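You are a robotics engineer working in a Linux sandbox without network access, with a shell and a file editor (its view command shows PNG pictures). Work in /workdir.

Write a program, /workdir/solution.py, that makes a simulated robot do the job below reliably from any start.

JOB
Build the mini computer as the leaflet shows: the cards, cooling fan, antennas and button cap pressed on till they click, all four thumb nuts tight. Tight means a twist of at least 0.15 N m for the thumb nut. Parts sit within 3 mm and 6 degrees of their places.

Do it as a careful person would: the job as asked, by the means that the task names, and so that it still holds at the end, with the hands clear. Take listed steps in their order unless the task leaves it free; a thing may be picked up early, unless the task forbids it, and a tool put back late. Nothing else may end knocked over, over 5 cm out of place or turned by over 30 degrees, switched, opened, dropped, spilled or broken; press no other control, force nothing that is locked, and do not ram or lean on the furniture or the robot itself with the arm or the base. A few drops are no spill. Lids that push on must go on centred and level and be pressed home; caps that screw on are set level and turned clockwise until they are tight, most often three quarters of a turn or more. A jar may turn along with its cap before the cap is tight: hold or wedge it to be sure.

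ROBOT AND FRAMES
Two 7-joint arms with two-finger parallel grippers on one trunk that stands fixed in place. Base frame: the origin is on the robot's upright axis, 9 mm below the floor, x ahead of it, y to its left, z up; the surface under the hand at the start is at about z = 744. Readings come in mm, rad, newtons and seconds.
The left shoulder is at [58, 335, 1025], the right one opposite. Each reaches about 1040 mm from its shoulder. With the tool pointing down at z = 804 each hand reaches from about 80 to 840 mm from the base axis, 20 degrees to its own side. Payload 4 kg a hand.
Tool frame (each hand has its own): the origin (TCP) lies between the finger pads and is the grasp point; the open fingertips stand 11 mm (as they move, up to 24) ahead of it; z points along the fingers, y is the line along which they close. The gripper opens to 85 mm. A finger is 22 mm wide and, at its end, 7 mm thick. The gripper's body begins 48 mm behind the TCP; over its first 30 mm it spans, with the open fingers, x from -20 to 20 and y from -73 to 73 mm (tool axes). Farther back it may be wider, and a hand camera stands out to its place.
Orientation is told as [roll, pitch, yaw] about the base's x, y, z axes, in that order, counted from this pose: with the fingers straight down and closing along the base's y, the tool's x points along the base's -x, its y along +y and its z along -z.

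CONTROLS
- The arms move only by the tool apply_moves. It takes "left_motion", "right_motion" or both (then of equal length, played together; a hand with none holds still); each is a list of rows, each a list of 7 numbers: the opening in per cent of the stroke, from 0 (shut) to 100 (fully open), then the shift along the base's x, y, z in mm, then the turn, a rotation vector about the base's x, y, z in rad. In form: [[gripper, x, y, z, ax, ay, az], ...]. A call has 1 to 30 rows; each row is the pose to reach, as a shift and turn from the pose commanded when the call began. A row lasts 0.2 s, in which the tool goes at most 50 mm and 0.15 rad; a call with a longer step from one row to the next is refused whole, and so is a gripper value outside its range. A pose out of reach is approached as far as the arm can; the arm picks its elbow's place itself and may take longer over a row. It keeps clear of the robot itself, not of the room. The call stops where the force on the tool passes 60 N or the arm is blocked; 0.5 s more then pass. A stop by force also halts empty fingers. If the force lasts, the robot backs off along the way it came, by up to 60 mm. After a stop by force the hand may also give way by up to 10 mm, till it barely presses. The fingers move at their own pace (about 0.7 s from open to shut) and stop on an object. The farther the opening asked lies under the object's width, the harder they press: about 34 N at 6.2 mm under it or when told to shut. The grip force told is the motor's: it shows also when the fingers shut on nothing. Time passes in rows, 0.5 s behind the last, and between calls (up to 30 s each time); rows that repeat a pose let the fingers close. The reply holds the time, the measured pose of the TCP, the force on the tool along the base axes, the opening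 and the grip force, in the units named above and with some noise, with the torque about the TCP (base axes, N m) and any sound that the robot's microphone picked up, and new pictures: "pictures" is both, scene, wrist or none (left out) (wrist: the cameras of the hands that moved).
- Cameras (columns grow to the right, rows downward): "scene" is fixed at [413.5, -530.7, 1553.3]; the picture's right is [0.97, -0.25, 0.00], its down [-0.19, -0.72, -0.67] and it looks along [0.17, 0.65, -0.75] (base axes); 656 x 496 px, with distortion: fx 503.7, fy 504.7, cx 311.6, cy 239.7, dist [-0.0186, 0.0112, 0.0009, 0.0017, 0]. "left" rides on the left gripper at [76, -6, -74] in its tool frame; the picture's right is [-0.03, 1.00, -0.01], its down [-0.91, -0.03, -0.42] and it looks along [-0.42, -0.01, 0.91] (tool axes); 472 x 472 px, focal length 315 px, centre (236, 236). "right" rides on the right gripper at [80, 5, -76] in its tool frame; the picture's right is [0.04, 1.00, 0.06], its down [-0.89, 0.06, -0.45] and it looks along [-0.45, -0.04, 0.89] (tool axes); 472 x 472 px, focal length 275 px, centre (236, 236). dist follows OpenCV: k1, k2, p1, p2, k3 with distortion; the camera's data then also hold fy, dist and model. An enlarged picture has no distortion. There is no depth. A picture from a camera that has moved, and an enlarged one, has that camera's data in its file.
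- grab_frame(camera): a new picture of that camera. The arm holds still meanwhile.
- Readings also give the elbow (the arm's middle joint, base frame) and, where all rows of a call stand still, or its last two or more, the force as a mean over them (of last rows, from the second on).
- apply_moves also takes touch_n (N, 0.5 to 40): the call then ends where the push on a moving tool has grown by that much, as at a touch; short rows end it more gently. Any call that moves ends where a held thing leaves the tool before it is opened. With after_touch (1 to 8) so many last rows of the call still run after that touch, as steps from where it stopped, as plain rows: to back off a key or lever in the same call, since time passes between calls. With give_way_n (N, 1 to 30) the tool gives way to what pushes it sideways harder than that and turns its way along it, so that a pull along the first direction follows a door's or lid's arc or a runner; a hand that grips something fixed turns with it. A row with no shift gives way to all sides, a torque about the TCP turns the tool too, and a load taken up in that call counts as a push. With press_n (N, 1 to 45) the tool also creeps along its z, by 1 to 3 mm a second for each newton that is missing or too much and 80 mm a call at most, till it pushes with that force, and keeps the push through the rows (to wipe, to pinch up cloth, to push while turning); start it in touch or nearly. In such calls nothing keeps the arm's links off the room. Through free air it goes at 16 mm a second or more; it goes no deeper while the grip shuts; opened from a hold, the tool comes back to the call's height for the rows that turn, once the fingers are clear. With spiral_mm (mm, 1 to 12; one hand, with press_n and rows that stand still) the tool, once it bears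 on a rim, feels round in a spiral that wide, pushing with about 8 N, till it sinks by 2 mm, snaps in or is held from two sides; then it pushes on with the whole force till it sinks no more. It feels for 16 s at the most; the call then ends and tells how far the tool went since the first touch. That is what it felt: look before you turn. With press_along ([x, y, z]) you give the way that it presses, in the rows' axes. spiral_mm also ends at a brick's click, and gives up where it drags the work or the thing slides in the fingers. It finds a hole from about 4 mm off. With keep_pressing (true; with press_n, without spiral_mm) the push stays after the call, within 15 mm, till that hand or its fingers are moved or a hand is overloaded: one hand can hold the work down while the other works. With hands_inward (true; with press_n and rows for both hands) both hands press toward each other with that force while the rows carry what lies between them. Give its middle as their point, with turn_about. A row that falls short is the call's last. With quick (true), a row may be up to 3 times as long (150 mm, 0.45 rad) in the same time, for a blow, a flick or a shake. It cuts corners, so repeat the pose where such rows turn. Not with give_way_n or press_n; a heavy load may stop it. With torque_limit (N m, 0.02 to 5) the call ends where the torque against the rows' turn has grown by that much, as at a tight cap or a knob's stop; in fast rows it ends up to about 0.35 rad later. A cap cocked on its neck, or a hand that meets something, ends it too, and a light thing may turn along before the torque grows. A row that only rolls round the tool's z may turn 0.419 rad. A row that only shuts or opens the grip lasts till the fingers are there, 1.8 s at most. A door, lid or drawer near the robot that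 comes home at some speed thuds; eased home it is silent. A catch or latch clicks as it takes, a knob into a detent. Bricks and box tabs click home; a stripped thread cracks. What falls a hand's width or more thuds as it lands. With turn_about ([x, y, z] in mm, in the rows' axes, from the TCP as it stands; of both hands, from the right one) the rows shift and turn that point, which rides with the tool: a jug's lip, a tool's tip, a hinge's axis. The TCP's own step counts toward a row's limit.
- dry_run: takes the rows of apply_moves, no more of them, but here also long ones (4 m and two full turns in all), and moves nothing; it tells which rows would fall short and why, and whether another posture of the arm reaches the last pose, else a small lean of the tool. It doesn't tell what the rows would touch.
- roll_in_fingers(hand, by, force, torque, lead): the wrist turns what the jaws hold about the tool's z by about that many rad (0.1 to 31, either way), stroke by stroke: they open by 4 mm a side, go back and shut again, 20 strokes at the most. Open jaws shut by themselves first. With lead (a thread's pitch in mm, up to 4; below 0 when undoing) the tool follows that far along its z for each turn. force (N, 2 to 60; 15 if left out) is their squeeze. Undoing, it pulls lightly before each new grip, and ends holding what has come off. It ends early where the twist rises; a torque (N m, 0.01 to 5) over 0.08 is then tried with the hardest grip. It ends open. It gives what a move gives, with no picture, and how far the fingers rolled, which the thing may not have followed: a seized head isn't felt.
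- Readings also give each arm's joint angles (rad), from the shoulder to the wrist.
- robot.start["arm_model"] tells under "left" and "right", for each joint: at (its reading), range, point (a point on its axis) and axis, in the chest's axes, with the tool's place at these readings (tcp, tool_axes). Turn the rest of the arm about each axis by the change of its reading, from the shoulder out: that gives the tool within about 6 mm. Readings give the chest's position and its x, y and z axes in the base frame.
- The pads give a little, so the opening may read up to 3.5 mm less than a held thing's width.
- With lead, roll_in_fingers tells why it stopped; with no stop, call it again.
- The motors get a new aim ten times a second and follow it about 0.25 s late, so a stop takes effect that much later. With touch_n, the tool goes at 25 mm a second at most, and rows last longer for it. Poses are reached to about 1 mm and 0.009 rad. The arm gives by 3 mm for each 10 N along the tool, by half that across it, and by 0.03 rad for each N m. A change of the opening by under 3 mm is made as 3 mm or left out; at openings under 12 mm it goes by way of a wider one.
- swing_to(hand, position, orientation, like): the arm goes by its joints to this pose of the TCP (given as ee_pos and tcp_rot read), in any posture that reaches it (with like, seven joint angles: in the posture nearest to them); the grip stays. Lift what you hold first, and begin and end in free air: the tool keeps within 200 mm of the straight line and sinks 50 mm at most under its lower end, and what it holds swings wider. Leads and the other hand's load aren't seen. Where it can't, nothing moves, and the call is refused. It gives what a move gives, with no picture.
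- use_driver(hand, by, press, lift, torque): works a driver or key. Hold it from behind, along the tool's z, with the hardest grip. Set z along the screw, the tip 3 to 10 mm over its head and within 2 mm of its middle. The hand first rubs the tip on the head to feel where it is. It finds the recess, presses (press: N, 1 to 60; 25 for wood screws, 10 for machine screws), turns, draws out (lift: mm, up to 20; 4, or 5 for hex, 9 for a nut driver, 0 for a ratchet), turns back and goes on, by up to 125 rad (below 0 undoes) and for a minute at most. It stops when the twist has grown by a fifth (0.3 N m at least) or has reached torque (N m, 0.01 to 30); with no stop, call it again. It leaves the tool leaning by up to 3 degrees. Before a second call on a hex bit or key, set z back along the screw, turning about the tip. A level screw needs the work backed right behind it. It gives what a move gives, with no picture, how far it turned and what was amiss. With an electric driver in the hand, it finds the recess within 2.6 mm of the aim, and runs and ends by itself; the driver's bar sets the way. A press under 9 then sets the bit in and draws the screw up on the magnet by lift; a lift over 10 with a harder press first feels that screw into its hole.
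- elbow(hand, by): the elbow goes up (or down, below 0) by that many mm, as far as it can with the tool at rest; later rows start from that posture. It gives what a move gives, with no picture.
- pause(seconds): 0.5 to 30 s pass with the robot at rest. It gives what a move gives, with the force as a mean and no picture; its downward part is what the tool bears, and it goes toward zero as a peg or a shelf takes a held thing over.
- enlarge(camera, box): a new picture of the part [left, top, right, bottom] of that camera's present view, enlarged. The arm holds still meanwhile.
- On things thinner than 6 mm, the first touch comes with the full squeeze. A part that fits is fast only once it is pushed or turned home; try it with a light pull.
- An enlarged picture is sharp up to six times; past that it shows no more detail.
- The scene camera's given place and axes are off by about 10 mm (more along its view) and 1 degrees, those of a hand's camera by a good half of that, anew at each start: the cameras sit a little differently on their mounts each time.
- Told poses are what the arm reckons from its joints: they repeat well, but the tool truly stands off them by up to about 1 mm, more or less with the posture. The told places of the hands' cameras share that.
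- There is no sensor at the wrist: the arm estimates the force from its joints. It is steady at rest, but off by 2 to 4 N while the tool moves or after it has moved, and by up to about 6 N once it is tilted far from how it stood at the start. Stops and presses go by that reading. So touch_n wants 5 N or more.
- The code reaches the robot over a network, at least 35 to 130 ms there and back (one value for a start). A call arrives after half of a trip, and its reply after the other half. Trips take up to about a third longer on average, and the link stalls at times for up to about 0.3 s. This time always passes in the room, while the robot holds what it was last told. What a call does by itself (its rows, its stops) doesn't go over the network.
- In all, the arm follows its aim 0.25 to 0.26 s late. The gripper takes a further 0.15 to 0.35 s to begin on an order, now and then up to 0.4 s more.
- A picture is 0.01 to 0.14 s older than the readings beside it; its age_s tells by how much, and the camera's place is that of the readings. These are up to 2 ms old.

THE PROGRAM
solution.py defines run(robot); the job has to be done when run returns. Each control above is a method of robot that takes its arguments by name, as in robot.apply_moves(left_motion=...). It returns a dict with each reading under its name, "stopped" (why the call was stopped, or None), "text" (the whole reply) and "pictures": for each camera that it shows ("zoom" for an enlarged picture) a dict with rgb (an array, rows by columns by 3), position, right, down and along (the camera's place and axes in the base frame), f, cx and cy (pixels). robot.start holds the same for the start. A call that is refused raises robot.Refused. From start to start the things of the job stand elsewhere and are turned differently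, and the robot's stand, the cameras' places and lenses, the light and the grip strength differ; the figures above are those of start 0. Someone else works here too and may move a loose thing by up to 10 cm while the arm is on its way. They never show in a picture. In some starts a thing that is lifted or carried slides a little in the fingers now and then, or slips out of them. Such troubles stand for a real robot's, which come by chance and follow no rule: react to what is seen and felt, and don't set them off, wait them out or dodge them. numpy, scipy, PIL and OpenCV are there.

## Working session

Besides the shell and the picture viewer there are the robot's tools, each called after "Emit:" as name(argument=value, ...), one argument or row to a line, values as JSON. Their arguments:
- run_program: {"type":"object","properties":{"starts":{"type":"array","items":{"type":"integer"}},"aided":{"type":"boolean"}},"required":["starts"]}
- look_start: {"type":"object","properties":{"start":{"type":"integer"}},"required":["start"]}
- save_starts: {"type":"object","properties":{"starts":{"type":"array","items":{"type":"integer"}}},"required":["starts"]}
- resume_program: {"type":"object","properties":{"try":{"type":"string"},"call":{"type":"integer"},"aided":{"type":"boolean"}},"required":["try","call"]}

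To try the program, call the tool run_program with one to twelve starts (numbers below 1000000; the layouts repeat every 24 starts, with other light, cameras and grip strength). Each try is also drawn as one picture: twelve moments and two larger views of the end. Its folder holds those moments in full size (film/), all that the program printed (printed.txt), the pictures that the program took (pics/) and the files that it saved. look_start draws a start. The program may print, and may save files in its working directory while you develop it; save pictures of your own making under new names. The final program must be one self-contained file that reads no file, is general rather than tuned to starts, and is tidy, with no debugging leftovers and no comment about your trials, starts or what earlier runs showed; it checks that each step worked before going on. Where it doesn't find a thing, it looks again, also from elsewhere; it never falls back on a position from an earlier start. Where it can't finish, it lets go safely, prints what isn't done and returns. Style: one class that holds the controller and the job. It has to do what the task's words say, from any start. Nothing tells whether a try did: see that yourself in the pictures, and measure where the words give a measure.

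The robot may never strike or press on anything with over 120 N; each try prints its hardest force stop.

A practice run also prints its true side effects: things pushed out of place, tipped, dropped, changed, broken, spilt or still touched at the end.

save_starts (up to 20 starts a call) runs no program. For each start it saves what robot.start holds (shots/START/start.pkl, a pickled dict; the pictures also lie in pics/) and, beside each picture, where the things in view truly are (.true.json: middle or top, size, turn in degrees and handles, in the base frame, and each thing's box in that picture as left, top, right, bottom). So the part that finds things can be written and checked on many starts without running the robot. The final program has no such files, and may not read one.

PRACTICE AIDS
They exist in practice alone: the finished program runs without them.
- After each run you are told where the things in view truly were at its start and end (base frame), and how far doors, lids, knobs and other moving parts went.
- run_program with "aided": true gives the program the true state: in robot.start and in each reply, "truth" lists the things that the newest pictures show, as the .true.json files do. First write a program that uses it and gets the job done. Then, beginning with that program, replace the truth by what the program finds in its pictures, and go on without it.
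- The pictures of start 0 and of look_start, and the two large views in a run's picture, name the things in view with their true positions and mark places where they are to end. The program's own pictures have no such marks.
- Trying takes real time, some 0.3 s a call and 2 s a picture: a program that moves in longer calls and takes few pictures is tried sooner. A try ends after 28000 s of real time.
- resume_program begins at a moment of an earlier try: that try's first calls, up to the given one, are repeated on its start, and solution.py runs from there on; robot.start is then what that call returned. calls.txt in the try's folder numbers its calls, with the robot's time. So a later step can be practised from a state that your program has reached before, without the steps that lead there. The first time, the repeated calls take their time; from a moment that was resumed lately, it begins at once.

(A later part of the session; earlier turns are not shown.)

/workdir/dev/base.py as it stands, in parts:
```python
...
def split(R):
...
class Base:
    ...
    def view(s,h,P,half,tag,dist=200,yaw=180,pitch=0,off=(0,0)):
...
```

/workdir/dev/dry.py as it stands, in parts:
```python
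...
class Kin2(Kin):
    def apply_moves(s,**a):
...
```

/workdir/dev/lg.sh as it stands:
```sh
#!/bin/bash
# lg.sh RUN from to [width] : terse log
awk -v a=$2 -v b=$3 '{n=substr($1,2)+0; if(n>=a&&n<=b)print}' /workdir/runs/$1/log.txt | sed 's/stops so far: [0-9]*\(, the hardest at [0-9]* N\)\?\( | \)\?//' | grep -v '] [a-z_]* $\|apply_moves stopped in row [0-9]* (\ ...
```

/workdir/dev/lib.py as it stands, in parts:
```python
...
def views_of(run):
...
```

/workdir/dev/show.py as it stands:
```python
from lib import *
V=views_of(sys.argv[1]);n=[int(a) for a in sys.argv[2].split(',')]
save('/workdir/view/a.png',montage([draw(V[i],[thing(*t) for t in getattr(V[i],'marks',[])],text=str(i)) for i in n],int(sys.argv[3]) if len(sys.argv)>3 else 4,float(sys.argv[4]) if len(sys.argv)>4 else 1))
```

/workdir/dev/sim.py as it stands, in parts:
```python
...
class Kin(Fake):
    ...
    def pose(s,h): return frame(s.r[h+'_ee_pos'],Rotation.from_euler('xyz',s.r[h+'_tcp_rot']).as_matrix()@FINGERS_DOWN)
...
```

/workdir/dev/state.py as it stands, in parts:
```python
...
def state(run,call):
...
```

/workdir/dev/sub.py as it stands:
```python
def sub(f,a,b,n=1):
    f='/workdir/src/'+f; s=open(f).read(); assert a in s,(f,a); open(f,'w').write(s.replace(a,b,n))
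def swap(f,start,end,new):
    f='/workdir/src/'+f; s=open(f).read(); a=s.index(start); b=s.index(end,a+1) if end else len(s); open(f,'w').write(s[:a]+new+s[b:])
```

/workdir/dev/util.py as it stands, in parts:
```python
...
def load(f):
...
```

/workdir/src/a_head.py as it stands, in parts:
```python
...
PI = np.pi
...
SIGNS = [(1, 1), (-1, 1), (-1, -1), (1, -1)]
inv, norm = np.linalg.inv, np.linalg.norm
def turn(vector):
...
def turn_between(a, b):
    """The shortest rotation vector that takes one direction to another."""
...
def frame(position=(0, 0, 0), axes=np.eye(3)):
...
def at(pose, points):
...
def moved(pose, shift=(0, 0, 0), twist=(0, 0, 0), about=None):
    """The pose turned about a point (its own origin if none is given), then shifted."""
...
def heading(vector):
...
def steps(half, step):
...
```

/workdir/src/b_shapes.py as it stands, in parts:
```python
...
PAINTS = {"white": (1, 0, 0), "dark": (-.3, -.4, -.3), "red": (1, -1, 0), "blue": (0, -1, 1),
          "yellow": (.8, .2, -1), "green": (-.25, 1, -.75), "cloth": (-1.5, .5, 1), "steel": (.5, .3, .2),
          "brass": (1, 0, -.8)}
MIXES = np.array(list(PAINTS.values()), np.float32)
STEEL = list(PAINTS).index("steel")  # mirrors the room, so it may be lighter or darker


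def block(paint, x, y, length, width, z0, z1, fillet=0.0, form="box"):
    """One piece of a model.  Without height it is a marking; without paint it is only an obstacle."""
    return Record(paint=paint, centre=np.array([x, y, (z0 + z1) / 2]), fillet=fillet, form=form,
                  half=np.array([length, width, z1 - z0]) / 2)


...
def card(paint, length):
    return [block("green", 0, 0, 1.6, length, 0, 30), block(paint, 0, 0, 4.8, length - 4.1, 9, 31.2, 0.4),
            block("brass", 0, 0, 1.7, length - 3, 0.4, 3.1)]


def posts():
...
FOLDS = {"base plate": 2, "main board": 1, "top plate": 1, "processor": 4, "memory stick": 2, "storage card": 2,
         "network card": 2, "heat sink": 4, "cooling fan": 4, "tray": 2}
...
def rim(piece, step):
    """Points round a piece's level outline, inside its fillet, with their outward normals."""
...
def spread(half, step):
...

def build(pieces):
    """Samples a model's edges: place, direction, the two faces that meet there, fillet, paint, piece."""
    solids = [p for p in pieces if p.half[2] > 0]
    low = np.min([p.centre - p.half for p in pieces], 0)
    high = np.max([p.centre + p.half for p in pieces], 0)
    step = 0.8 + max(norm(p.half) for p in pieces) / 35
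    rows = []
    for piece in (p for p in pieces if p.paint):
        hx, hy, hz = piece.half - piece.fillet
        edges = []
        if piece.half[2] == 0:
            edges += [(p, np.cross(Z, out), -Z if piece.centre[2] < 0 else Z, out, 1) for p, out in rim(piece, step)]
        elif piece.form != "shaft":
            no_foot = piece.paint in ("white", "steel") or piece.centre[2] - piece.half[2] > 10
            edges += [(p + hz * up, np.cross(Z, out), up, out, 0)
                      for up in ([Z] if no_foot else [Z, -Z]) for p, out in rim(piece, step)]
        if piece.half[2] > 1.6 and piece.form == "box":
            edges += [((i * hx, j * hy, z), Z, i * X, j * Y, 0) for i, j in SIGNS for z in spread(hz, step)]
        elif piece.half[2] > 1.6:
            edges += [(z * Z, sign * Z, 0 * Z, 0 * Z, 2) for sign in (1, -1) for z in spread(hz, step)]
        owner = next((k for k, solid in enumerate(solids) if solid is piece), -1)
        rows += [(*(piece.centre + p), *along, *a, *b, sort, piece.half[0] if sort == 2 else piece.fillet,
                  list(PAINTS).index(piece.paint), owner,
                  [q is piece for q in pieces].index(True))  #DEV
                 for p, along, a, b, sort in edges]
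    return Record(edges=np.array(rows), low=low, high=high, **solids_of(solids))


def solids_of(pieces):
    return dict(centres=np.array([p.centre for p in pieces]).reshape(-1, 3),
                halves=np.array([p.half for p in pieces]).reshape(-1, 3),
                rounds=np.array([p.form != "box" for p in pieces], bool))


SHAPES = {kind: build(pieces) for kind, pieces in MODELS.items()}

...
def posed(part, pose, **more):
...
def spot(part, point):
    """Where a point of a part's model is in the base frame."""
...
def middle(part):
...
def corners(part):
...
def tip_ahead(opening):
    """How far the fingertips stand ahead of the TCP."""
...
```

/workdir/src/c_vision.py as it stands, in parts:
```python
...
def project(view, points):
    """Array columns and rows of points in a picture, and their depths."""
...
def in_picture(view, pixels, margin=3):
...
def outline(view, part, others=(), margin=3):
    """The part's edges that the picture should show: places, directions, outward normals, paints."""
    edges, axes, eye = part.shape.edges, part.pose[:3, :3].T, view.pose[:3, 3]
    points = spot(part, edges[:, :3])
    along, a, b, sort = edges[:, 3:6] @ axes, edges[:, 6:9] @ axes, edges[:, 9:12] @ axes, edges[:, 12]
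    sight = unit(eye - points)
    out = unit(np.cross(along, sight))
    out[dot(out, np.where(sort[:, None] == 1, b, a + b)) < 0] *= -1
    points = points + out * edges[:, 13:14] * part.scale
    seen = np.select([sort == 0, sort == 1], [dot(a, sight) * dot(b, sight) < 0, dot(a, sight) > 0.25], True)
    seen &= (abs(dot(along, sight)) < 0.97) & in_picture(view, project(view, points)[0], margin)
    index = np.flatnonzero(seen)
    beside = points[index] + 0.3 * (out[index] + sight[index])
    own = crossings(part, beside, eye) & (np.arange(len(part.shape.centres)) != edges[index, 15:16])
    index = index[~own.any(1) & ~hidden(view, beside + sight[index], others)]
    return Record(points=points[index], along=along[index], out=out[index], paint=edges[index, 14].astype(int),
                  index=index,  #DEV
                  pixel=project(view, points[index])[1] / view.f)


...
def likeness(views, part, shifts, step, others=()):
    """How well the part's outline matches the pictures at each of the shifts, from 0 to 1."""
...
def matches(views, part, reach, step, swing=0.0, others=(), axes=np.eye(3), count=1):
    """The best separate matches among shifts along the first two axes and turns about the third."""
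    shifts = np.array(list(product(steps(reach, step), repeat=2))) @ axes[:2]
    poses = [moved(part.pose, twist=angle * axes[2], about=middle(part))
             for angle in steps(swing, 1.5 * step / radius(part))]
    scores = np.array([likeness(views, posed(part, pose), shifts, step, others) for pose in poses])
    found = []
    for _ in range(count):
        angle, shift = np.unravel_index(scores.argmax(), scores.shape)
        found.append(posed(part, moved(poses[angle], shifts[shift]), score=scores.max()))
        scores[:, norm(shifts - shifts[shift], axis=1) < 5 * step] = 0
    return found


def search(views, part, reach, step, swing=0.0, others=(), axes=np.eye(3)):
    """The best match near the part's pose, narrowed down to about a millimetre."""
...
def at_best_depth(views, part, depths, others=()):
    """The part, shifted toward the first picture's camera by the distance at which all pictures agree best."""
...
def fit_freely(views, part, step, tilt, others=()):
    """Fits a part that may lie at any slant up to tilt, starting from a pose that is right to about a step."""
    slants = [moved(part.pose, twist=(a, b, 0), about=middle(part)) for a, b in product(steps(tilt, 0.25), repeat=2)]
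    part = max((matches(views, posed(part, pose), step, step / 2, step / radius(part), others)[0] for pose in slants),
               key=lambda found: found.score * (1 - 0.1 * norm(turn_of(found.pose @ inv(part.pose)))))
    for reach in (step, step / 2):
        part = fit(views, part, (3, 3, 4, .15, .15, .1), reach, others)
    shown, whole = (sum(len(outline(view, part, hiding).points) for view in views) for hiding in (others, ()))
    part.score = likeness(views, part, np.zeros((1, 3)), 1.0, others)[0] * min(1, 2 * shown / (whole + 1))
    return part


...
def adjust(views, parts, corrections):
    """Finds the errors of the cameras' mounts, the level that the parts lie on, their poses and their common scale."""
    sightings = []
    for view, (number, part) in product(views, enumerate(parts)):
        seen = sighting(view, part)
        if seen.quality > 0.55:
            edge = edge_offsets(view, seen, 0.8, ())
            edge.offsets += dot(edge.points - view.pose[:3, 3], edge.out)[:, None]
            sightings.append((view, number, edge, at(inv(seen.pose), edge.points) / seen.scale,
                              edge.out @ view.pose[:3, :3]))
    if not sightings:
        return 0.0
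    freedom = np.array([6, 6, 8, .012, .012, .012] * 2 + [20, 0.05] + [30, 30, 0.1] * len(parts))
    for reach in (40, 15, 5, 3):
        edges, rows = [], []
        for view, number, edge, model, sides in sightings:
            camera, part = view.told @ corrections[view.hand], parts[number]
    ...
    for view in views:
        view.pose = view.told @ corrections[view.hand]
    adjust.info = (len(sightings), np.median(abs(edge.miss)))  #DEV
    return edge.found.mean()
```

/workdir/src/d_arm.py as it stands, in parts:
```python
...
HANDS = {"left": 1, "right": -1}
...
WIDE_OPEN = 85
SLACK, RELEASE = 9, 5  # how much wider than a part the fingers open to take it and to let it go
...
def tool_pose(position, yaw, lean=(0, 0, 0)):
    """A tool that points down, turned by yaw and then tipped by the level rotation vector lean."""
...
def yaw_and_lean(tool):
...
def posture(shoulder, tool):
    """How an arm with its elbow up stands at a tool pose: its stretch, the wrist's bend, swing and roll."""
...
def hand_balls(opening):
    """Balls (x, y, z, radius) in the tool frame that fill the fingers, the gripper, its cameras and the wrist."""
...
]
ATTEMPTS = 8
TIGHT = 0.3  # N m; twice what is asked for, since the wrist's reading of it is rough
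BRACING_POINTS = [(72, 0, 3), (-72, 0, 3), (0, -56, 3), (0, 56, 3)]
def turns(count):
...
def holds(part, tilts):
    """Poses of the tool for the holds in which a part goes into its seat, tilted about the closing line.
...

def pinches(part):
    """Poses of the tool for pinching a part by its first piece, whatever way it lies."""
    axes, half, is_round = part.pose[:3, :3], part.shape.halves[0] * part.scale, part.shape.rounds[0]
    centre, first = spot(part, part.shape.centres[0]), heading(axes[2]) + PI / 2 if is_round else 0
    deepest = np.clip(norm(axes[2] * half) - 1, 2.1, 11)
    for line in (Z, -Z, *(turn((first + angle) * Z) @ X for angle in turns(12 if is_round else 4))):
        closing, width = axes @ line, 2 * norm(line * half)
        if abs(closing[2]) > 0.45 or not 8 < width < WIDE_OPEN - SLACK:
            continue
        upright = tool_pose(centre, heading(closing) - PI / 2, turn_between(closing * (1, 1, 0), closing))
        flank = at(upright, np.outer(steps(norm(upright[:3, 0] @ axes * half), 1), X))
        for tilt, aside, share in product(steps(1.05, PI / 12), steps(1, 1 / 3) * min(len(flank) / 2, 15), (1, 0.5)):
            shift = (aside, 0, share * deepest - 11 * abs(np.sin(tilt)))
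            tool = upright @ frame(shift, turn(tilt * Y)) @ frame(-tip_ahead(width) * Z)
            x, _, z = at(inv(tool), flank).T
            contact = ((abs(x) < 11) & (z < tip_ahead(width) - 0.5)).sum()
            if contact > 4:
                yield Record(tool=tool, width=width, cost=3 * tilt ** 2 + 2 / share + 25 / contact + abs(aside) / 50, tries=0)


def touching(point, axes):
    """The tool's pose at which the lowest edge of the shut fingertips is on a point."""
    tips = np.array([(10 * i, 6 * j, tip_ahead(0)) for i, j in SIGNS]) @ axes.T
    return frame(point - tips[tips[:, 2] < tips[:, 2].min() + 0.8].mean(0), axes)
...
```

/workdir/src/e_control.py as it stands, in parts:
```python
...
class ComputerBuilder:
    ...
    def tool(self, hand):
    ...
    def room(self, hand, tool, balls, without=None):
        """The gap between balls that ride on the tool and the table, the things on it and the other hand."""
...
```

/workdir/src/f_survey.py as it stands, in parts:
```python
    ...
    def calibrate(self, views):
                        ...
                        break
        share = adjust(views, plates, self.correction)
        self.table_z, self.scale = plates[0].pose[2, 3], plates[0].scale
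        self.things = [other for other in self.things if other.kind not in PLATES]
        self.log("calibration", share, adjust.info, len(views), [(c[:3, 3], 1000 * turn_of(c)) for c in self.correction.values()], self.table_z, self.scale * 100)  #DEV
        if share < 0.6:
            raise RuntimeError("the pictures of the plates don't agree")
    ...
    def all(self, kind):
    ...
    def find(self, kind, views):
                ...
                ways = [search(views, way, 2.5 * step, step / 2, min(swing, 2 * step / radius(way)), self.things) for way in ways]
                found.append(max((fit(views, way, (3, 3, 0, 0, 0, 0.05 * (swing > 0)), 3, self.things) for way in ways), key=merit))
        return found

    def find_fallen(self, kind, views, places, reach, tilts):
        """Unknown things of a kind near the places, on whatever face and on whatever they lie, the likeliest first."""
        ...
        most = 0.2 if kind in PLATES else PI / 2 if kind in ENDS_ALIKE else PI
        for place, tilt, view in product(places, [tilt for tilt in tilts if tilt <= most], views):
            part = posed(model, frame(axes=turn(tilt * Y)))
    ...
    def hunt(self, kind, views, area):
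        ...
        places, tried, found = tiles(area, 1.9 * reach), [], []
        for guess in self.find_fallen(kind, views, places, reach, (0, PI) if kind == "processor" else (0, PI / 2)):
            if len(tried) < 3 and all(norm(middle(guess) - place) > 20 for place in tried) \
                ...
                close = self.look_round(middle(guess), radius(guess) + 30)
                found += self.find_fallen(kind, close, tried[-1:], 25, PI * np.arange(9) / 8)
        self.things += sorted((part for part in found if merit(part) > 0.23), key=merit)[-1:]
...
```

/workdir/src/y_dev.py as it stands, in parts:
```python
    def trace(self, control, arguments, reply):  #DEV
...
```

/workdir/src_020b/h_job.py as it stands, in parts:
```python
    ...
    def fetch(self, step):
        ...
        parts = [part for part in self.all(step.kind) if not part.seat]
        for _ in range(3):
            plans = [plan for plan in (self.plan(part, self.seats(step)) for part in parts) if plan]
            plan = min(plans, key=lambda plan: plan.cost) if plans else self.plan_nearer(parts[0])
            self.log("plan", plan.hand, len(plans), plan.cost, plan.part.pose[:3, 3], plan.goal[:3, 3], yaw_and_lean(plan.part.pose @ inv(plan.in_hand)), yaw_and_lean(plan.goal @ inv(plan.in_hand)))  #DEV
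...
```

View /workdir/view/a.png

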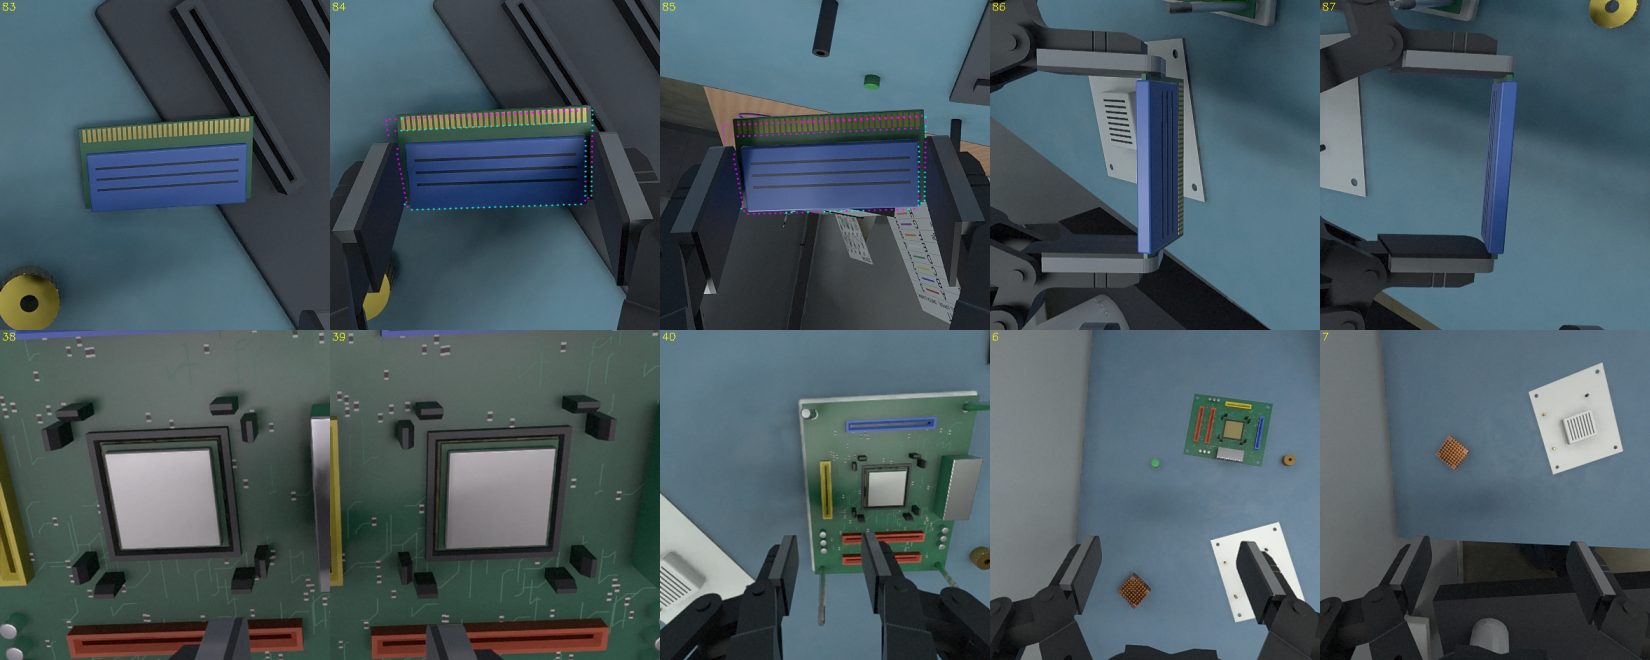

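```bash
cd /workdir; dev/lg.sh 025_start15 100 190 230 | grep -v "apply_moves the\|hold " | sed -n '/DROP/,$p' | head -12; cd dev; python3 - <<'P'
from lib import *
V=views_of('025_start15')
for v in V[43:58]:
    print(v.number,[(np.round(t.get('middle')),t.get('box')) for t in (v.truth or []) if 'memory' in t.get('name','')][:2]) if isinstance(v.truth,list) else print(type(v.truth),str(v.truth)[:200])
P
```

```text
[119 v43] DROP memory stick [ 668.1 -324.7  932.5]
[120 v43] apply_moves heard: thud
[121 v43] TROUBLE dropped
[121 v43] ===== again
[128 v46] memory stick [([557, -214, 758], 91, 0.22, 0.53), ([557, -214, 758], 91, 0.21, 0.53), ([794, -448, 754], 11, 0.15, 0.39), ([594, -208, 767], 67, 0.12, 0.33)]
[134 v49] memory stick [([573, -180, 776], 31, 0.14, 0.29), ([573, -184, 780], 103, 0.09, 0.26), ([572, -184, 777], 106, 0.09, 0.25), ([568, -192, 772], 53, 0.1, 0.21)]
[140 v52] memory stick [([803, -410, 761], 11, 0.25, 0.57), ([798, -439, 761], 11, 0.23, 0.52), ([800, -425, 761], 11, 0.22, 0.51), ([803, -412, 760], 9, 0.21, 0.49)]
[146 v55] memory stick [([601, -176, 757], 149, 0.3, 0.55), ([602, -202, 766], 25, 0.26, 0.47), ([608, -188, 766], 25, 0.25, 0.44), ([604, -182, 770], 53, 0.18, 0.34)]
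[146 v55] plan right 2 0.07 [ 691.75 -306.41  749.67] 2.9 [0. 0. 0.] 4.68
[150 v57] look memory stick [-0.95  0.81 -0.22] 0.0 0.64 0.95 0.16 0.95 0.95
[155 v57] gripped 4.8 4.68 79.6 [0.32 0.27 0.06]
[161 v60] work main board [ 0.13 -0.34] -0.05 0.57 0.93 463AttributeError: 'NoneType' object has no attribute 'rint'

The above exception was the direct cause of the following exception:

Traceback (most recent call last):
  File "<stdin>", line 4, in <module>
TypeError: loop of ufunc does not support argument 0 of type NoneType which has no callable rint method
```

```bash
cd /workdir/dev; sed -n '/def truth_of/,$p' lib.py | head -8; python3 - <<'P'
from lib import *
V=views_of('025_start15')
print(str([t for t in V[45].truth if 'memory' in str(t)])[:600])
P
python3 show.py 025_start15 44,45,46,53 4 0.85
```

```text
def truth_of(s):
    T={}
    for c in ['scene','left','right']:
        for t in json.load(open(f'/workdir/shots/{s}/pics/000_{c}.true.json'))['things']: T[(t['name'],tuple(t['centre']))]=t
    return list(T.values())
def ortho(V,z,res=2.5,x0=150,x1=1300,y0=-900,y1=900):
    gx,gy=np.meshgrid(np.arange(x1,x0,-res),np.arange(y1,y0,-res),indexing='ij');P=np.dstack([gx,gy,0*gx+z])
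    out=np.zeros(gx.shape+(3,),np.uint8);best=np.full(gx.shape,1e9)
[{'name': 'memory stick', 'centre': [691.0, -306.0, 765.0], 'size': [5.0, 66.0, 30.0], 'yaw': -104.0, 'tilt': 0, 'foot_top_z': [750.0, 780.0]}, {'name': 'memory stick', 'centre': [771.0, -351.0, 757.0], 'size': [5.0, 66.0, 30.0], 'yaw': -96.0, 'tilt': 180, 'foot_top_z': [742.0, 772.0]}]
```

View /workdir/view/a.png

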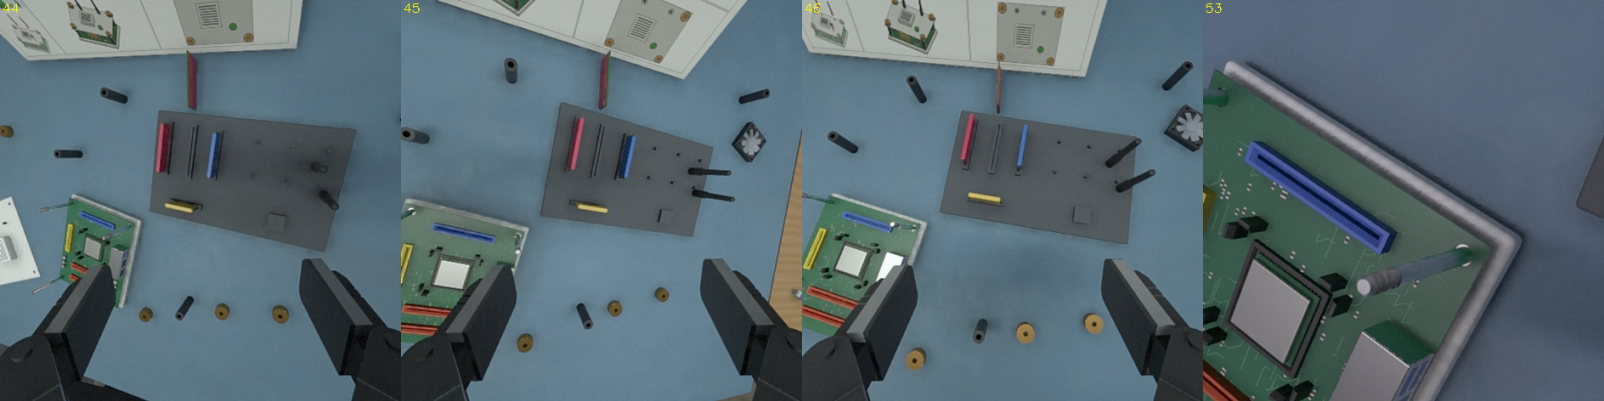

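```bash
cd /workdir; cat > dev/slipstat.py <<'P'
import re,glob,sys
for f in sorted(glob.glob(f'/workdir/runs/{sys.argv[1]}/trace.txt')):
    L=open(f).read().split('\n');log=open(f.replace('trace','log')).read()
    z0=float(re.search(r'calibration.* ([0-9.]+) [0-9.]+\n',log).group(1)) if 'calibration' in log else 735
    G=[(int(m.group(2)),m.group(1)) for m in re.finditer(r'look ([a-z ]+) \[[^\n]*\n(?:[^\n]*apply_moves[^\n]*\n)*\[(\d+) v\d+\] gripped',log)]
    T=lambda n:float(re.search(r'} t ([0-9.]+)',L[n-1]).group(1));P=lambda n:eval(re.search(r'} t [0-9.]+ (\[.*?\])',L[n-1]).group(1))
    o=[]
    for l in L:
        if 'left the tool' in l:
            n=int(l.split()[0]);g=[x for x in G if x[0]<=n][-1]
            if n>g[0]: o.append(f'{g[1]}@{n} +{n-g[0]}calls {T(n)-T(g[0]):.1f}s up{P(n)[2]-P(g[0])[2]:.0f}')
    print(f[14:-10],len(G),'lifts;','; '.join(o))
P
python3 dev/slipstat.py '02[35]_*' | cut -c1-420
```

```text
023_start10 3 lifts; processor@146 +3calls 5.7s up91
023_start4 11 lifts; 
023_start5 21 lifts; 
023_start9 6 lifts; 
025_start0 25 lifts; 
025_start1 7 lifts; 
025_start11 24 lifts; spacer@404 +1calls 1.7s up25
025_start12 25 lifts; 
025_start13 22 lifts; 
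025_start14 24 lifts; network card@171 +13calls 22.2s up11
025_start15 23 lifts; 
025_start2 37 lifts; heat sink@269 +3calls 6.8s up102; top plate@602 +3calls 5.3s up105; top plate@634 +3calls 3.9s up98; button cap@936 +3calls 6.3s up161
025_start3 17 lifts; memory stick@557 +29calls 64.3s up210; storage card@925 +88calls 191.7s up276; spacer@1216 +44calls 96.0s up141; thumb nut@1507 +8calls 16.8s up283; thumb nut@1624 +95calls 211.6s up237
025_start4 9 lifts; network card@193 +1calls 1.8s up25; storage card@362 +87calls 193.8s up197
025_start6 29 lifts; 
025_start8 60 lifts; 
```

```bash
cd /workdir; for s in 0 13 8; do for n in $(grep "\(stick\|card\|sink\) doesn't go into" runs/025_start$s/log.txt | sed 's/^\[\([0-9]*\).*/\1/'); do echo "-- $s"; dev/lg.sh 025_start$s $((n-15)) $((n+10)) 130 | grep -v "apply_moves the\|=====" | sed -n '/hold/,$p' | awk '/press/{c++; if(c>3) next} {print}' | head -18; done; done
```

```text
-- 0
[150 v52] hold memory stick [-0.51  0.    0.03] 0.0 0.98 [-8.23  2.4  -0.5 ] -1.03 0.94 w 4.8
[153 v53] hold memory stick [-0.21  0.   -0.18] 0.0 0.59 [-9.6   0.59  0.12] -4.99 0.8 w 4.8
[153 v53] SLID 12.8
[154 v54] work main board [ 0.29 -0.59] 0.05 0.55 0.94 464
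[156 v54] touch [-0.87 -0.1  16.89] [0.1, 2, -0.3]
[157 v54] spiral [-0.07 -1.6  10.39] [0.6, 0.2, 1.9]
[157 v54] TROUBLE the memory stick doesn't go into its seat
[160 v55] hold memory stick [ 0.13 -0.   -0.26] -0.0 0.88 [-4.18  0.   -0.35] -0.87 0.75 w 4.8
[161 v56] work main board [0.64 0.16] -0.23 0.6 0.94 422
[163 v56] touch [ 0.24 -0.32 17.47] [-0.1, 0.3, 1.7]
[164 v56] spiral [-0.76 -0.82 10.37] [0.8, 2, 3.9]
[165 v56] press 22 [463.  200.6 804. ] [-0.1, 2.2, 22.4]
[166 v56] apply_moves heard: snap
[166 v56] press 35 [463.7 200.3 802.9] [-0.4, 3.3, 35.2]
-- 13
[171 v58] hold memory stick [-1.06 -0.    0.02] 0.0 0.97 [-2.2   0.01  0.16] -2.67 0.97 w 4.4
[173 v59] hold memory stick [-0.34 -0.    0.13] 0.0 0.68 [10.68  2.4   0.32] -11.44 0.72 w 4.4
[174 v60] work main board [ 0.25 -0.  ] -0.0 0.58 0.88 497
[177 v60] touch [1.   0.23 2.94] [-0.6, 0.7, 1.3]
[178 v60] spiral [ 1.8  -0.57  2.94] [-0.1, 5.9, 6.5]
[178 v60] TROUBLE the memory stick doesn't go into its seat
[182 v61] hold memory stick [-0.21  0.   -0.16] 0.0 0.69 [10.97  2.4   0.22] -11.47 0.86 w 4.4
[183 v62] work main board [ 0.09 -0.5 ] -0.56 0.57 0.91 485
[186 v62] touch [0.93 0.29 3.45] [2.1, 1.2, 0.9]
[187 v62] spiral [-1.37  4.69  3.05] [-4.3, -2, 10.8]
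[188 v62] apply_moves heard: snap
[188 v62] press 22 [ 611.4 -149.9  785.2] [-2.6, 0.5, 21.8]
-- 13
[266 v80] hold heat sink [ 0.61  0.   -0.35] -0.0 0.94 [ 0.91 -0.11 -0.36] -0.58 0.93 w 46.4
[269 v81] hold heat sink [0.31 0.   0.11] -0.0 0.93 [-0.37  0.51  0.12] -0.21 0.88 w 46.4
[270 v82] work main board [1.88 0.83] 0.16 0.41 0.91 367
[273 v82] touch [-0.1  -0.46  2.86] [-0.2, -1.3, -1.2]
[274 v82] spiral [ 1.2  -0.26  2.86] [-1.2, 3, 7]
[274 v82] TROUBLE the heat sink doesn't go into its seat
[278 v83] hold heat sink [3.59 0.   0.07] 0.0 0.89 [ 4.81 -0.71  0.32] -0.48 0.79 w 46.4
[279 v84] work main board [ 0.55 -0.33] -0.87 0.54 0.93 376
[282 v84] touch [-0.26 -0.27 -0.62] [-0.9, -0.1, 2.1]
-- 8
[782 v206] hold network card [-0.01  0.   -0.8 ] -0.0 0.75 [ 3.74 -2.1  -0.24] -8.0 0.8 w 4.3
[784 v207] hold network card [-0.07  0.   -0.01] -0.0 0.48 [11.6   2.4   0.01] -10.58 0.75 w 4.3
[784 v207] SLID 16.32
[785 v208] work main board [-2.2 -2.3] -0.47 0.18 0.4 441
[785 v208] work main board [ 4.32 -2.16] -0.46 0.48 0.9 449
[788 v208] touch [-0.07  0.33 -3.14] [-3.1, -1.4, 1.9]
[789 v208] press 22 [710.3 -23.6 791.4] [-7, -2.1, 21.7]
[790 v208] press 35 [709.8 -23.6 791.4] [-5.9, -2.7, 33.7]
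[791 v208] apply_moves stopped in row 7 (right hand): the arm was blocked; the commanded pose is now the measured one
[791 v208] press 45 [710.  -24.1 791.9] [-3, -1.8, 6.1]
[793 v208] spiral [-2.17 -0.57 -8.64] [1.7, 0.1, 7]
[796 v208] apply_moves stopped in row 7 (right hand): the arm was blocked; the commanded pose is now the measured one
[797 v208] TROUBLE the network card doesn't go into its seat
[801 v209] hold network card [0.15 0.   0.65] -0.0 0.33 [-11.48  -2.09   0.4 ] 5.82 0.64 w 4.3
[801 v209] SLID 14.06
[802 v210] work main board [-1.91 -1.28] -4.67 0.34 0.88 442
[805 v210] touch [-0.01  0.66  1.61] [-1.2, -1.7, 2.6]
```

```bash
cd /workdir; for r in runs/023_* runs/025_start{0,1,2,4,6,8,11,12,13,14,15}; do grep -B1 SLID $r/log.txt | grep hold | sed "s/^/${r:9} /; s/  */ /g" | cut -c1-130; done | head -40; echo; for r in runs/023_* runs/025_start{0,1,2,4,6,8,11,12,13,14,15}; do grep "] hold" $r/log.txt | sed 's/\[ */[/g' | awk -F'[][]' -v r=${r:9} '{split($4,a," "); if (a[1]>1.8||a[1]<-1.8) printf "%s %s %s %s; ", r,$2,substr($3,7),a[1]}'; done | cut -c1-1500
```

```text
start9 [278 v109] hold memory stick [-0.84 -0. -0.53] 0.0 0.34 [8.92 2.41 0.48] 12.79 0.54 w 65.2
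start0 [153 v53] hold memory stick [-0.21 0. -0.18] 0.0 0.59 [-9.6 0.59 0.12] -4.99 0.8 w 4.8
start0 [430 v132] hold spacer [0.07 0. 0.01] -0.0 0.59 [ 0.99 -1.2 -1.19] 0.13 0.99 w 14.1
start2 [75 v29] hold main board [ 0.02 -0.37 0.86] -2.08 0.42 [7.8 0.28 0.04] -5.33 0.96 w 20.9
start4 [277 v84] hold storage card [1.55 0. 0.01] 0.0 0.32 [-3.37 2.04 -0.99] -2.38 0.52 w 60.5
start6 [373 v103] hold network card [-0.34 0. 0.11] 0.0 0.4 [ 3.72 2.1 -0.03] 12.16 0.61 w 4.8
start8 [445 v124] hold processor [-0.34 0. -0.82] -0.0 0.69 [ 2.11 -2.1 -0.72] -3.13 0.97 w 31.7
start8 [784 v207] hold network card [-0.07 0. -0.01] -0.0 0.48 [11.6 2.4 0.01] -10.58 0.75 w 4.3
start8 [801 v209] hold network card [0.15 0. 0.65] -0.0 0.33 [-11.48 -2.09 0.4 ] 5.82 0.64 w 4.3
start12 [187 v60] hold memory stick [-0.09 -0. -0.37] 0.0 0.57 [-0.16 0.22 -0.4 ] 6.16 0.79 w 66.6

start2 559 v166 spacer  2.8; start6 601 v170 spacer  1.97; start11 242 v73 heat sink  4.09; start13 278 v83 heat sink  3.59; start14 209 v62 heat sink  2.59; 
```

```bash
cd /workdir/dev; cat > t2.py <<'P'
from sim import *
b=state('025_start1',221);b.robot=Kin(1);b.reading=b.robot.r
p=b.all('heat sink')[0];print(p.pose[:3,3],heading(p.pose[:3,0]),[(t.kind,t.pose[:3,3].round(),round(heading(t.pose[:3,0]),2)) for t in b.things if t.kind in('walls','leaflet','top plate')])
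rows=[]
for w in [*holds(p,steps(1.5,.075)),*pinches(p)]:
    for h in HANDS:
        a=posture(b.shoulder[h],w.tool)
        if a.stretch<740: rows.append((h,w.tries,round(norm(yaw_and_lean(w.tool)[1]),2),round(a.stretch),round(posture(b.shoulder[h],moved(w.tool,30*Z)).stretch),round(a.bend,2),round(a.roll,2),round(a.swing,2),round(b.room(h,w.tool,hand_balls(w.width+9),p),1),round(b.room(h,moved(w.tool,150*Z),hand_balls(w.width+9)),1),round(b.room(h,w.tool@frame(-100*Z),hand_balls(w.width+9)),1)))
for r in sorted(rows,key=lambda r:(-r[1],r[2])):
    if abs(r[6])<2.4 and r[1]: print(*r)
P
python3 t2.py | head -20; python3 show.py 025_start1 5,70,71 3 0.8
```

```text
[1015.555   65.947  729.763] 0.3048275165020291 [('walls', array([ 667., -176.,  736.]), np.float64(-0.19)), ('leaflet', array([ 828., -317.,  732.]), np.float64(-0.16)), ('top plate', array([746.,  51., 730.]), np.float64(-1.24))]
```

View /workdir/view/a.png

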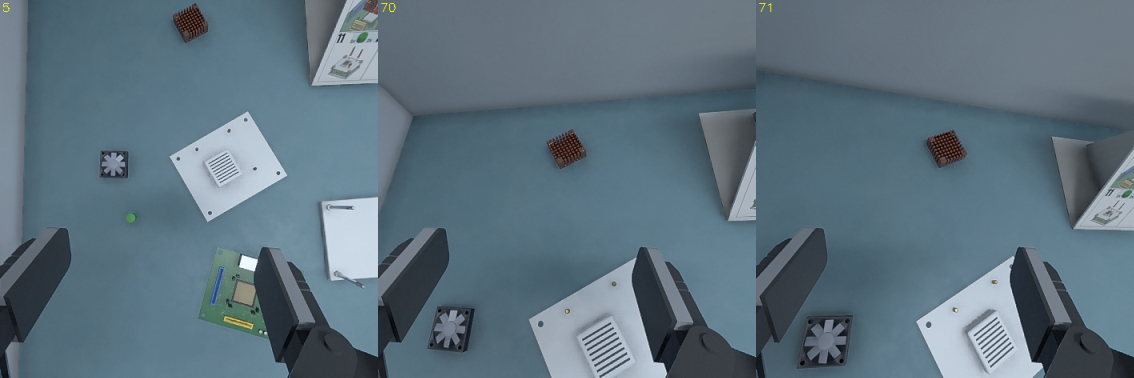

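```bash
cd /workdir/dev; cat > e.py <<'P'
from sub import *
# --- models
sub('b_shapes.py','''    return [block("green", 0, 0, 1.6, length, 0, 30), block(paint, 0, 0, 4.8, length - 4.1, 9, 31.2, 0.4),
            block("brass", 0, 0, 1.7, length - 3, 0.4, 3.1)]
''','''    return [block("green", 0, 0, 1.6, length, 0, 30), block(paint, 0, 0, 4.8, length - 4.1, 9, 31.2, 0.4),
            *(block("brass", x, 0, 0, length - 2, 0.6, 5.3) for x in (-0.9, 0.9)),
            *(block(paint, x, 0, 0, length - 4.1, 9, 31.2) for x in (-0.9, 0.9))]
''')
swap('b_shapes.py','''def build(pieces):''','''def solids_of''','''def edges_of(piece, step):
    """Samples a piece's edges: place, direction, the two faces that meet there, and the sort of edge."""
    if piece.half.min() == 0:
        axes = np.roll(np.eye(3), 2 - piece.half.argmin(), axis=0)
        face = axes[2] * (-1 if piece.centre @ axes[2] < 0 else 1)
        return [(p @ axes, np.cross(face, out @ axes), face, out @ axes, MARKING)
                for p, out in rim(Record(half=axes @ piece.half, fillet=0, form=piece.form), step)]
    (hx, hy, hz), edges = piece.half - piece.fillet, []
    if piece.form != "shaft":
        no_foot = piece.paint in ("white", "steel") or piece.centre[2] - piece.half[2] > 10
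        edges += [(p + hz * up, np.cross(Z, out), up, out, CORNER)
                  for up in ([Z] if no_foot else [Z, -Z]) for p, out in rim(piece, step)]
    if piece.half[2] > 1.6 and piece.form == "box":
        edges += [((i * hx, j * hy, z), Z, i * X, j * Y, CORNER) for i, j in SIGNS for z in spread(hz, step)]
    elif piece.half[2] > 1.6:
        edges += [(z * Z, sign * Z, 0 * Z, 0 * Z, FLANK) for sign in (1, -1) for z in spread(hz, step)]
    return edges


def shape_of(pieces):
    """A model's bounds, its solids, and a table of its edges with their fillets, paints and solids."""
    solids = [p for p in pieces if p.half.min() > 0]
    step, rows = 0.8 + max(norm(p.half) for p in pieces) / 35, []
    for piece in (p for p in pieces if p.paint):
        owner = next((k for k, solid in enumerate(solids) if solid is piece), -1)
        rows += [(*(piece.centre + p), *along, *a, *b, sort, piece.half[0] if sort == FLANK else piece.fillet,
                  list(PAINTS).index(piece.paint), owner) for p, along, a, b, sort in edges_of(piece, step)]
    return Record(edges=np.array(rows), low=np.min([p.centre - p.half for p in pieces], 0),
                  high=np.max([p.centre + p.half for p in pieces], 0), **solids_of(solids))


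''')
sub('b_shapes.py','build(pieces) for kind','shape_of(pieces) for kind')
sub('b_shapes.py','''lighter or darker
''','''lighter or darker
CORNER, MARKING, FLANK = range(3)  # the sorts of edges; a flank is where a round side turns out of sight
''')
sub('b_shapes.py','Without height it is a marking','Without thickness it is a marking')
sub('c_vision.py','sort[:, None] == 1','sort[:, None] == MARKING')
sub('c_vision.py','[sort == 0, sort == 1]','[sort == CORNER, sort == MARKING]')
sub('c_vision.py','''                  index=index,  #DEV
''','')
# --- visibility
sub('c_vision.py','''    shown, whole = (sum(len(outline(view, part, hiding).points) for view in views) for hiding in (others, ()))
    part.score = likeness(views, part, np.zeros((1, 3)), 1.0, others)[0] * min(1, 2 * shown / (whole + 1))
    return part
''','''    part.score = likeness(views, part, np.zeros((1, 3)), 1.0, others)[0] * plainness(views, part, others)
    return part


def plainness(views, part, others):
    """1 if at least half of a part's outline is in plain view, and less if the other things hide more of it."""
    shown, whole = (sum(len(outline(view, part, hiding).points) for view in views) for hiding in (others, ()))
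    return min(1, 2 * shown / (whole + 1))
''')
sub('f_survey.py','''for way in ways), key=merit))
        return found
''','''for way in ways), key=merit))
                found[-1].score *= plainness(views, found[-1], self.things)
        return found
''')
# --- calibration
sub('c_vision.py','''their poses and their common scale."""''','''their poses and their common scale.

    Returns how many sightings agree with the result, for the camera that has fewer of them."""''')
sub('c_vision.py','''    if not sightings:
        return 0.0
''','''    if not sightings:
        return 0
''')
sub('c_vision.py','''    adjust.info = (len(sightings), np.median(abs(edge.miss)))  #DEV
    return edge.found.mean()
''','''    adjust.info = (len(sightings), round(float(np.median(abs(edge.miss))), 2), round(float(edge.found.mean()), 2))  #DEV
    shares = [found.mean() for found in np.split(edge.found, np.cumsum([len(row) for row in rows[:-1]]))]
    return min(sum(share > 0.7 for share, (view, *_) in zip(shares, sightings) if view.hand == hand) for hand in corrections)
''')
sub('f_survey.py','''        share = adjust(views, plates, self.correction)
''','''        for _ in range(3):
            agreeing = adjust(views, plates, self.correction)
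''')
sub('f_survey.py','"calibration", share,','"calibration", agreeing,')
sub('f_survey.py','if share < 0.6:','if agreeing < 5:')
# --- fallen things
swap('f_survey.py','''        for place, tilt, view in product(places''','''        found = []
        for peak in sorted(peaks, key=lambda peak: -peak.score):
''','''        for place, tilt, view in product(places, [tilt for tilt in tilts if -most < tilt <= most], views):
            part = posed(model, frame(axes=turn(tilt * Y)))
            part.pose = moved(part.pose, (*place[:2], self.table_z + 8 + np.ptp(corners(part)[:, 2]) / 2) - middle(part))
            if in_picture(view, project(view, middle(part))[0], -30):
                swing = PI / (2 if tilt % PI else FOLDS.get(kind, np.inf))
                peaks += [at_best_depth([view, *(v for v in views if v is not view)], peak, np.arange(-12, 85, step))
                          for peak in matches([view], part, reach, step, swing, count=3) if peak.score > 0.15]
''')
sub('f_survey.py','''reach, (0, PI) if kind == "processor" else (0, PI / 2)):''','''reach, steps(PI, PI if kind == "processor" else PI / 2)):''')
sub('f_survey.py','25, PI * np.arange(9) / 8)','25, steps(PI, PI / 8))')
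# --- pinches
swap('d_arm.py','def pinches(part):','def touching','''def pinches(part):
    """Poses of the tool for pinching a part by its first piece, whatever way it lies; a block also by two corners."""
    axes, half, is_round = part.pose[:3, :3], part.shape.halves[0] * part.scale, part.shape.rounds[0]
    centre, first = spot(part, part.shape.centres[0]), heading(axes[2]) + PI / 2 if is_round else 0
    deepest = np.clip(norm(axes[2] * half) - 1, 2.1, 11)
    for line in (Z, -Z, *(turn((first + angle) * Z) @ X for angle in turns(12 if half.min() > 3 else 4))):
        askew = not is_round and abs(line).max() < 0.99
        closing, width = axes @ line, 2 * norm(line * half, 1 if askew else 2)
        if abs(closing[2]) > 0.45 or not 8 < width < WIDE_OPEN - SLACK:
            continue
        upright = tool_pose(centre, heading(closing) - PI / 2, turn_between(closing * (1, 1, 0), closing))
        flank = at(upright, np.outer(steps(10 if askew else norm(upright[:3, 0] @ axes * half), 1), X))
        for tilt, aside, share in product(steps(1.15, 0.23), steps(1, 1 / 3) * min(len(flank) / 2 + 9 * askew, 15), (1, 0.5)):
            shift = (aside, 0, share * deepest - 11 * abs(np.sin(tilt)))
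            tool = upright @ frame(shift, turn(tilt * Y)) @ frame(-tip_ahead(width) * Z)
            x, _, z = at(inv(tool), flank).T
            contact = ((abs(x) < 11) & (z < tip_ahead(width) - 0.5)).sum()
            if contact > (19 if askew else 4):
                yield Record(tool=tool, width=width, tries=0,
                             cost=3 * tilt ** 2 + 2 / share + 25 / contact + abs(aside) / 50 + 20 * askew)


''')
P
python3 e.py; sed -i 's/if abs(r\[6\])<2.4 and r\[1\]: print/if abs(r[6])<2.4: print/' t2.py; python3 t2.py | head -20; cat t_hunt.py
```

```text
[1015.555   65.947  729.763] 0.3048275165020291 [('walls', array([ 667., -176.,  736.]), np.float64(-0.19)), ('leaflet', array([ 828., -317.,  732.]), np.float64(-0.16)), ('top plate', array([746.,  51., 730.]), np.float64(-1.24))]
right 0 1.15 740 734 0.25 0.53 0.49 -1.4 40.0 36.6
right 0 1.15 739 734 0.25 0.52 0.48 2.8 40.0 40.0
# replays the find_fallen calls of runs
from state import *
from multiprocessing import Pool
def jobs(run):
    V=views_of(run);last=-1
    for l in open(f'/workdir/runs/{run}/log.txt'):
        m=re.match(r'\[(\d+) v(\d+)\] (.*)',l);n=int(m[2]);k=[k for k in STOCK if m[3].startswith(k+' [')]
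        if k and re.search(sys.argv[1],f'{k[0]} {n}'): yield run,int(m[1]),k[0],V[last+1:n+1] if n>last else V[n-2:n+1],n
        if 'gone' not in l and 'tight' not in l and 'apply' not in l and 'short' not in l: last=n
def work(j):
    run,call,kind,vs,n=j;b=state(run,call);b.log=lambda *a:0;b.things=[thing(*t) for t in vs[-1].things];t0=time.time()
    close=abs(vs[0].f-b.focal[vs[0].hand])>1
    A=0;B=0
    for v in vs:
        d=unit(v.pose[:3,:3]@np.r_[(np.array([236,236 if close else 236-.15*v.f])-v.centre)/v.f,1]);P=np.eye(3)-np.outer(d,d);A=A+P;B=B+P@v.pose[:3,3]
    pt=np.linalg.solve(A+1e-4*np.outer(Z,Z),B+1e-4*Z*b.table_z)
    if close: F=b.find_fallen(kind,vs,[pt],25,PI*np.arange(9)/8)
    else:
        reach=16*np.clip(radius(thing(kind,None,b.scale))/9,3,10);F=b.find_fallen(kind,vs,tiles(b.table if len(vs)>4 else thing('surroundings',frame(pt),1.),1.9*reach),reach,(0,PI) if kind=='processor' else (0,PI/2))
    T=[t for v in vs for t in v.truth or [] if t['name']==kind]
    s=f"{run[9:]} v{n} {kind[:6]} {'C' if close else 'W'}{len(vs)} {time.time()-t0:.0f}s "
    G=[]
    for p in F:
        if all(apart(p,q)>6 and (norm(middle(p)-middle(q))>3 or abs(slant(p)-slant(q))>.2) for q in G): G.append(p)
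    for p in G[:3]:
        t=min(T,key=lambda t:norm(middle(p)-t['centre'])) if T else None
        s+=f"| {merit(p):.2f} t{slant(p)*57.3:.0f}"+(f"/{t['tilt']:.0f} e{norm(middle(p)-t['centre']):.0f} " if t else ' ')
    return s
J=[j for r in sys.argv[2:] for j in jobs(r)]
for s in Pool(2).imap(work,J): print(s)
```

```bash
cd /workdir/dev; cat > e.py <<'P'
from sub import *
sub('d_arm.py','product(steps(1.15, 0.23), steps','product(PINCH_TILTS, steps')
sub('d_arm.py','''ATTEMPTS = 8
''','''PINCH_TILTS = np.unique(np.outer((-1, 1), (0, 0.26, 0.52, 0.78, 0.95, 1.04, 1.1, 1.16)))
ATTEMPTS = 8
''')
P
python3 e.py; sed -i 's/if abs(r\[6\])<2.4: print/print/; s/rows.append((h,w.tries,/rows.append((h,round(w.width),/' t2.py; python3 t2.py | head -30
```

```text
[1015.555   65.947  729.763] 0.3048275165020291 [('walls', array([ 667., -176.,  736.]), np.float64(-0.19)), ('leaflet', array([ 828., -317.,  732.]), np.float64(-0.16)), ('top plate', array([746.,  51., 730.]), np.float64(-1.24))]
right 47 1.16 739 734 0.24 -2.58 0.53 -41.3 40.0 -4.2
right 47 1.16 738 733 0.24 -2.59 0.51 -37.1 40.0 0.0
right 47 1.16 739 734 0.24 0.56 0.53 -2.6 40.0 34.5
right 47 1.16 738 733 0.24 0.55 0.51 1.6 40.0 38.7
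```

```bash
cd /workdir/dev; cat >> t2.py <<'P'
print(b.shoulder, sorted({round(w.width) for w in pinches(p)}), p.shape.halves[0])
for h in HANDS: print(sorted((round(posture(b.shoulder[h],w.tool).stretch),round(w.width),round(norm(yaw_and_lean(w.tool)[1]),2)) for w in pinches(p))[:12:2])
P
python3 t2.py | tail -3 | sed 's/np.float64//g'; python3 - <<'P'
import pickle
for s in (0,1,2,25): 
    m=pickle.load(open(f'/workdir/shots/{s}/start.pkl','rb'));print(m['arm_model']['left']['point'][:2],m['chest position'])
P
```

```text
{'left': array([  63.7,  333.6, 1024.9]), 'right': array([  55.8, -333.7, 1024.9])} [47, 64] [25. 25. 10.]
[(758, 47, (1.16)), (759, 47, (1.16)), (760, 47, (1.1)), (761, 47, (1.1)), (761, 47, (1.16)), (762, 47, (1.16))]
[(738, 47, (1.16)), (739, 47, (1.16)), (743, 47, (1.1)), (743, 47, (1.16)), (744, 47, (1.1)), (744, 47, (1.16))]
[[60.0, 330.0, -128.4], [57.7, 334.9, 0.0]] [0.0, 0.1, 1024.8]
[[60.0, 330.0, -128.4], [63.8, 333.8, 0.0]] [-0.1, -0.2, 1024.9]
[[60.0, 330.0, -128.4], [60.9, 335.3, 0.0]] [0.0, -0.1, 1024.9]
[[60.0, 330.0, -128.4], [62.3, 334.9, 0.0]] [0.0, -0.0, 1024.9]
```

```bash
cd /workdir/dev; cat > e.py <<'P'
from sub import *
sub('d_arm.py','steps(10 if askew','steps(9 if askew')
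sub('d_arm.py','(19 if askew else 4)','(18 if askew else 4)')
P
python3 e.py; python3 t2.py | sed 's/np.float64//g' | grep left | head
```

```text
{'left': array([  63.7,  333.6, 1024.9]), 'right': array([  55.8, -333.7, 1024.9])} [47, 64] [25. 25. 10.]
```

```bash
cd /workdir/dev; cat > e.py <<'P'
from sub import *
sub('d_arm.py','(18 if askew else 4)','(16 if askew else 4)')
P
python3 e.py; python3 t2.py | sed 's/np.float64//g' | grep "^left" | head
```

```text
left 64 0.95 739 736 0.5 2.99 0.13 -15.3 40.0 38.1
left 64 0.95 739 736 0.5 -0.16 0.13 3.5 40.0 40.0
left 64 1.04 727 723 0.21 2.78 0.33 -27.1 40.0 19.4
left 64 1.04 727 723 0.21 -0.36 0.33 3.2 40.0 40.0
left 64 1.1 721 716 0.09 2.2 0.91 -34.9 40.0 7.9
left 64 1.1 721 716 0.09 -0.94 0.91 2.8 40.0 40.0
left 64 1.16 721 715 0.08 1.15 1.96 -42.8 40.0 -2.8
left 64 1.16 716 710 0.1 0.78 2.33 -42.8 40.0 -4.0
left 64 1.16 716 710 0.1 -2.36 2.33 -4.1 40.0 34.8
left 64 1.16 721 715 0.08 -1.99 1.96 -4.1 40.0 35.8
```

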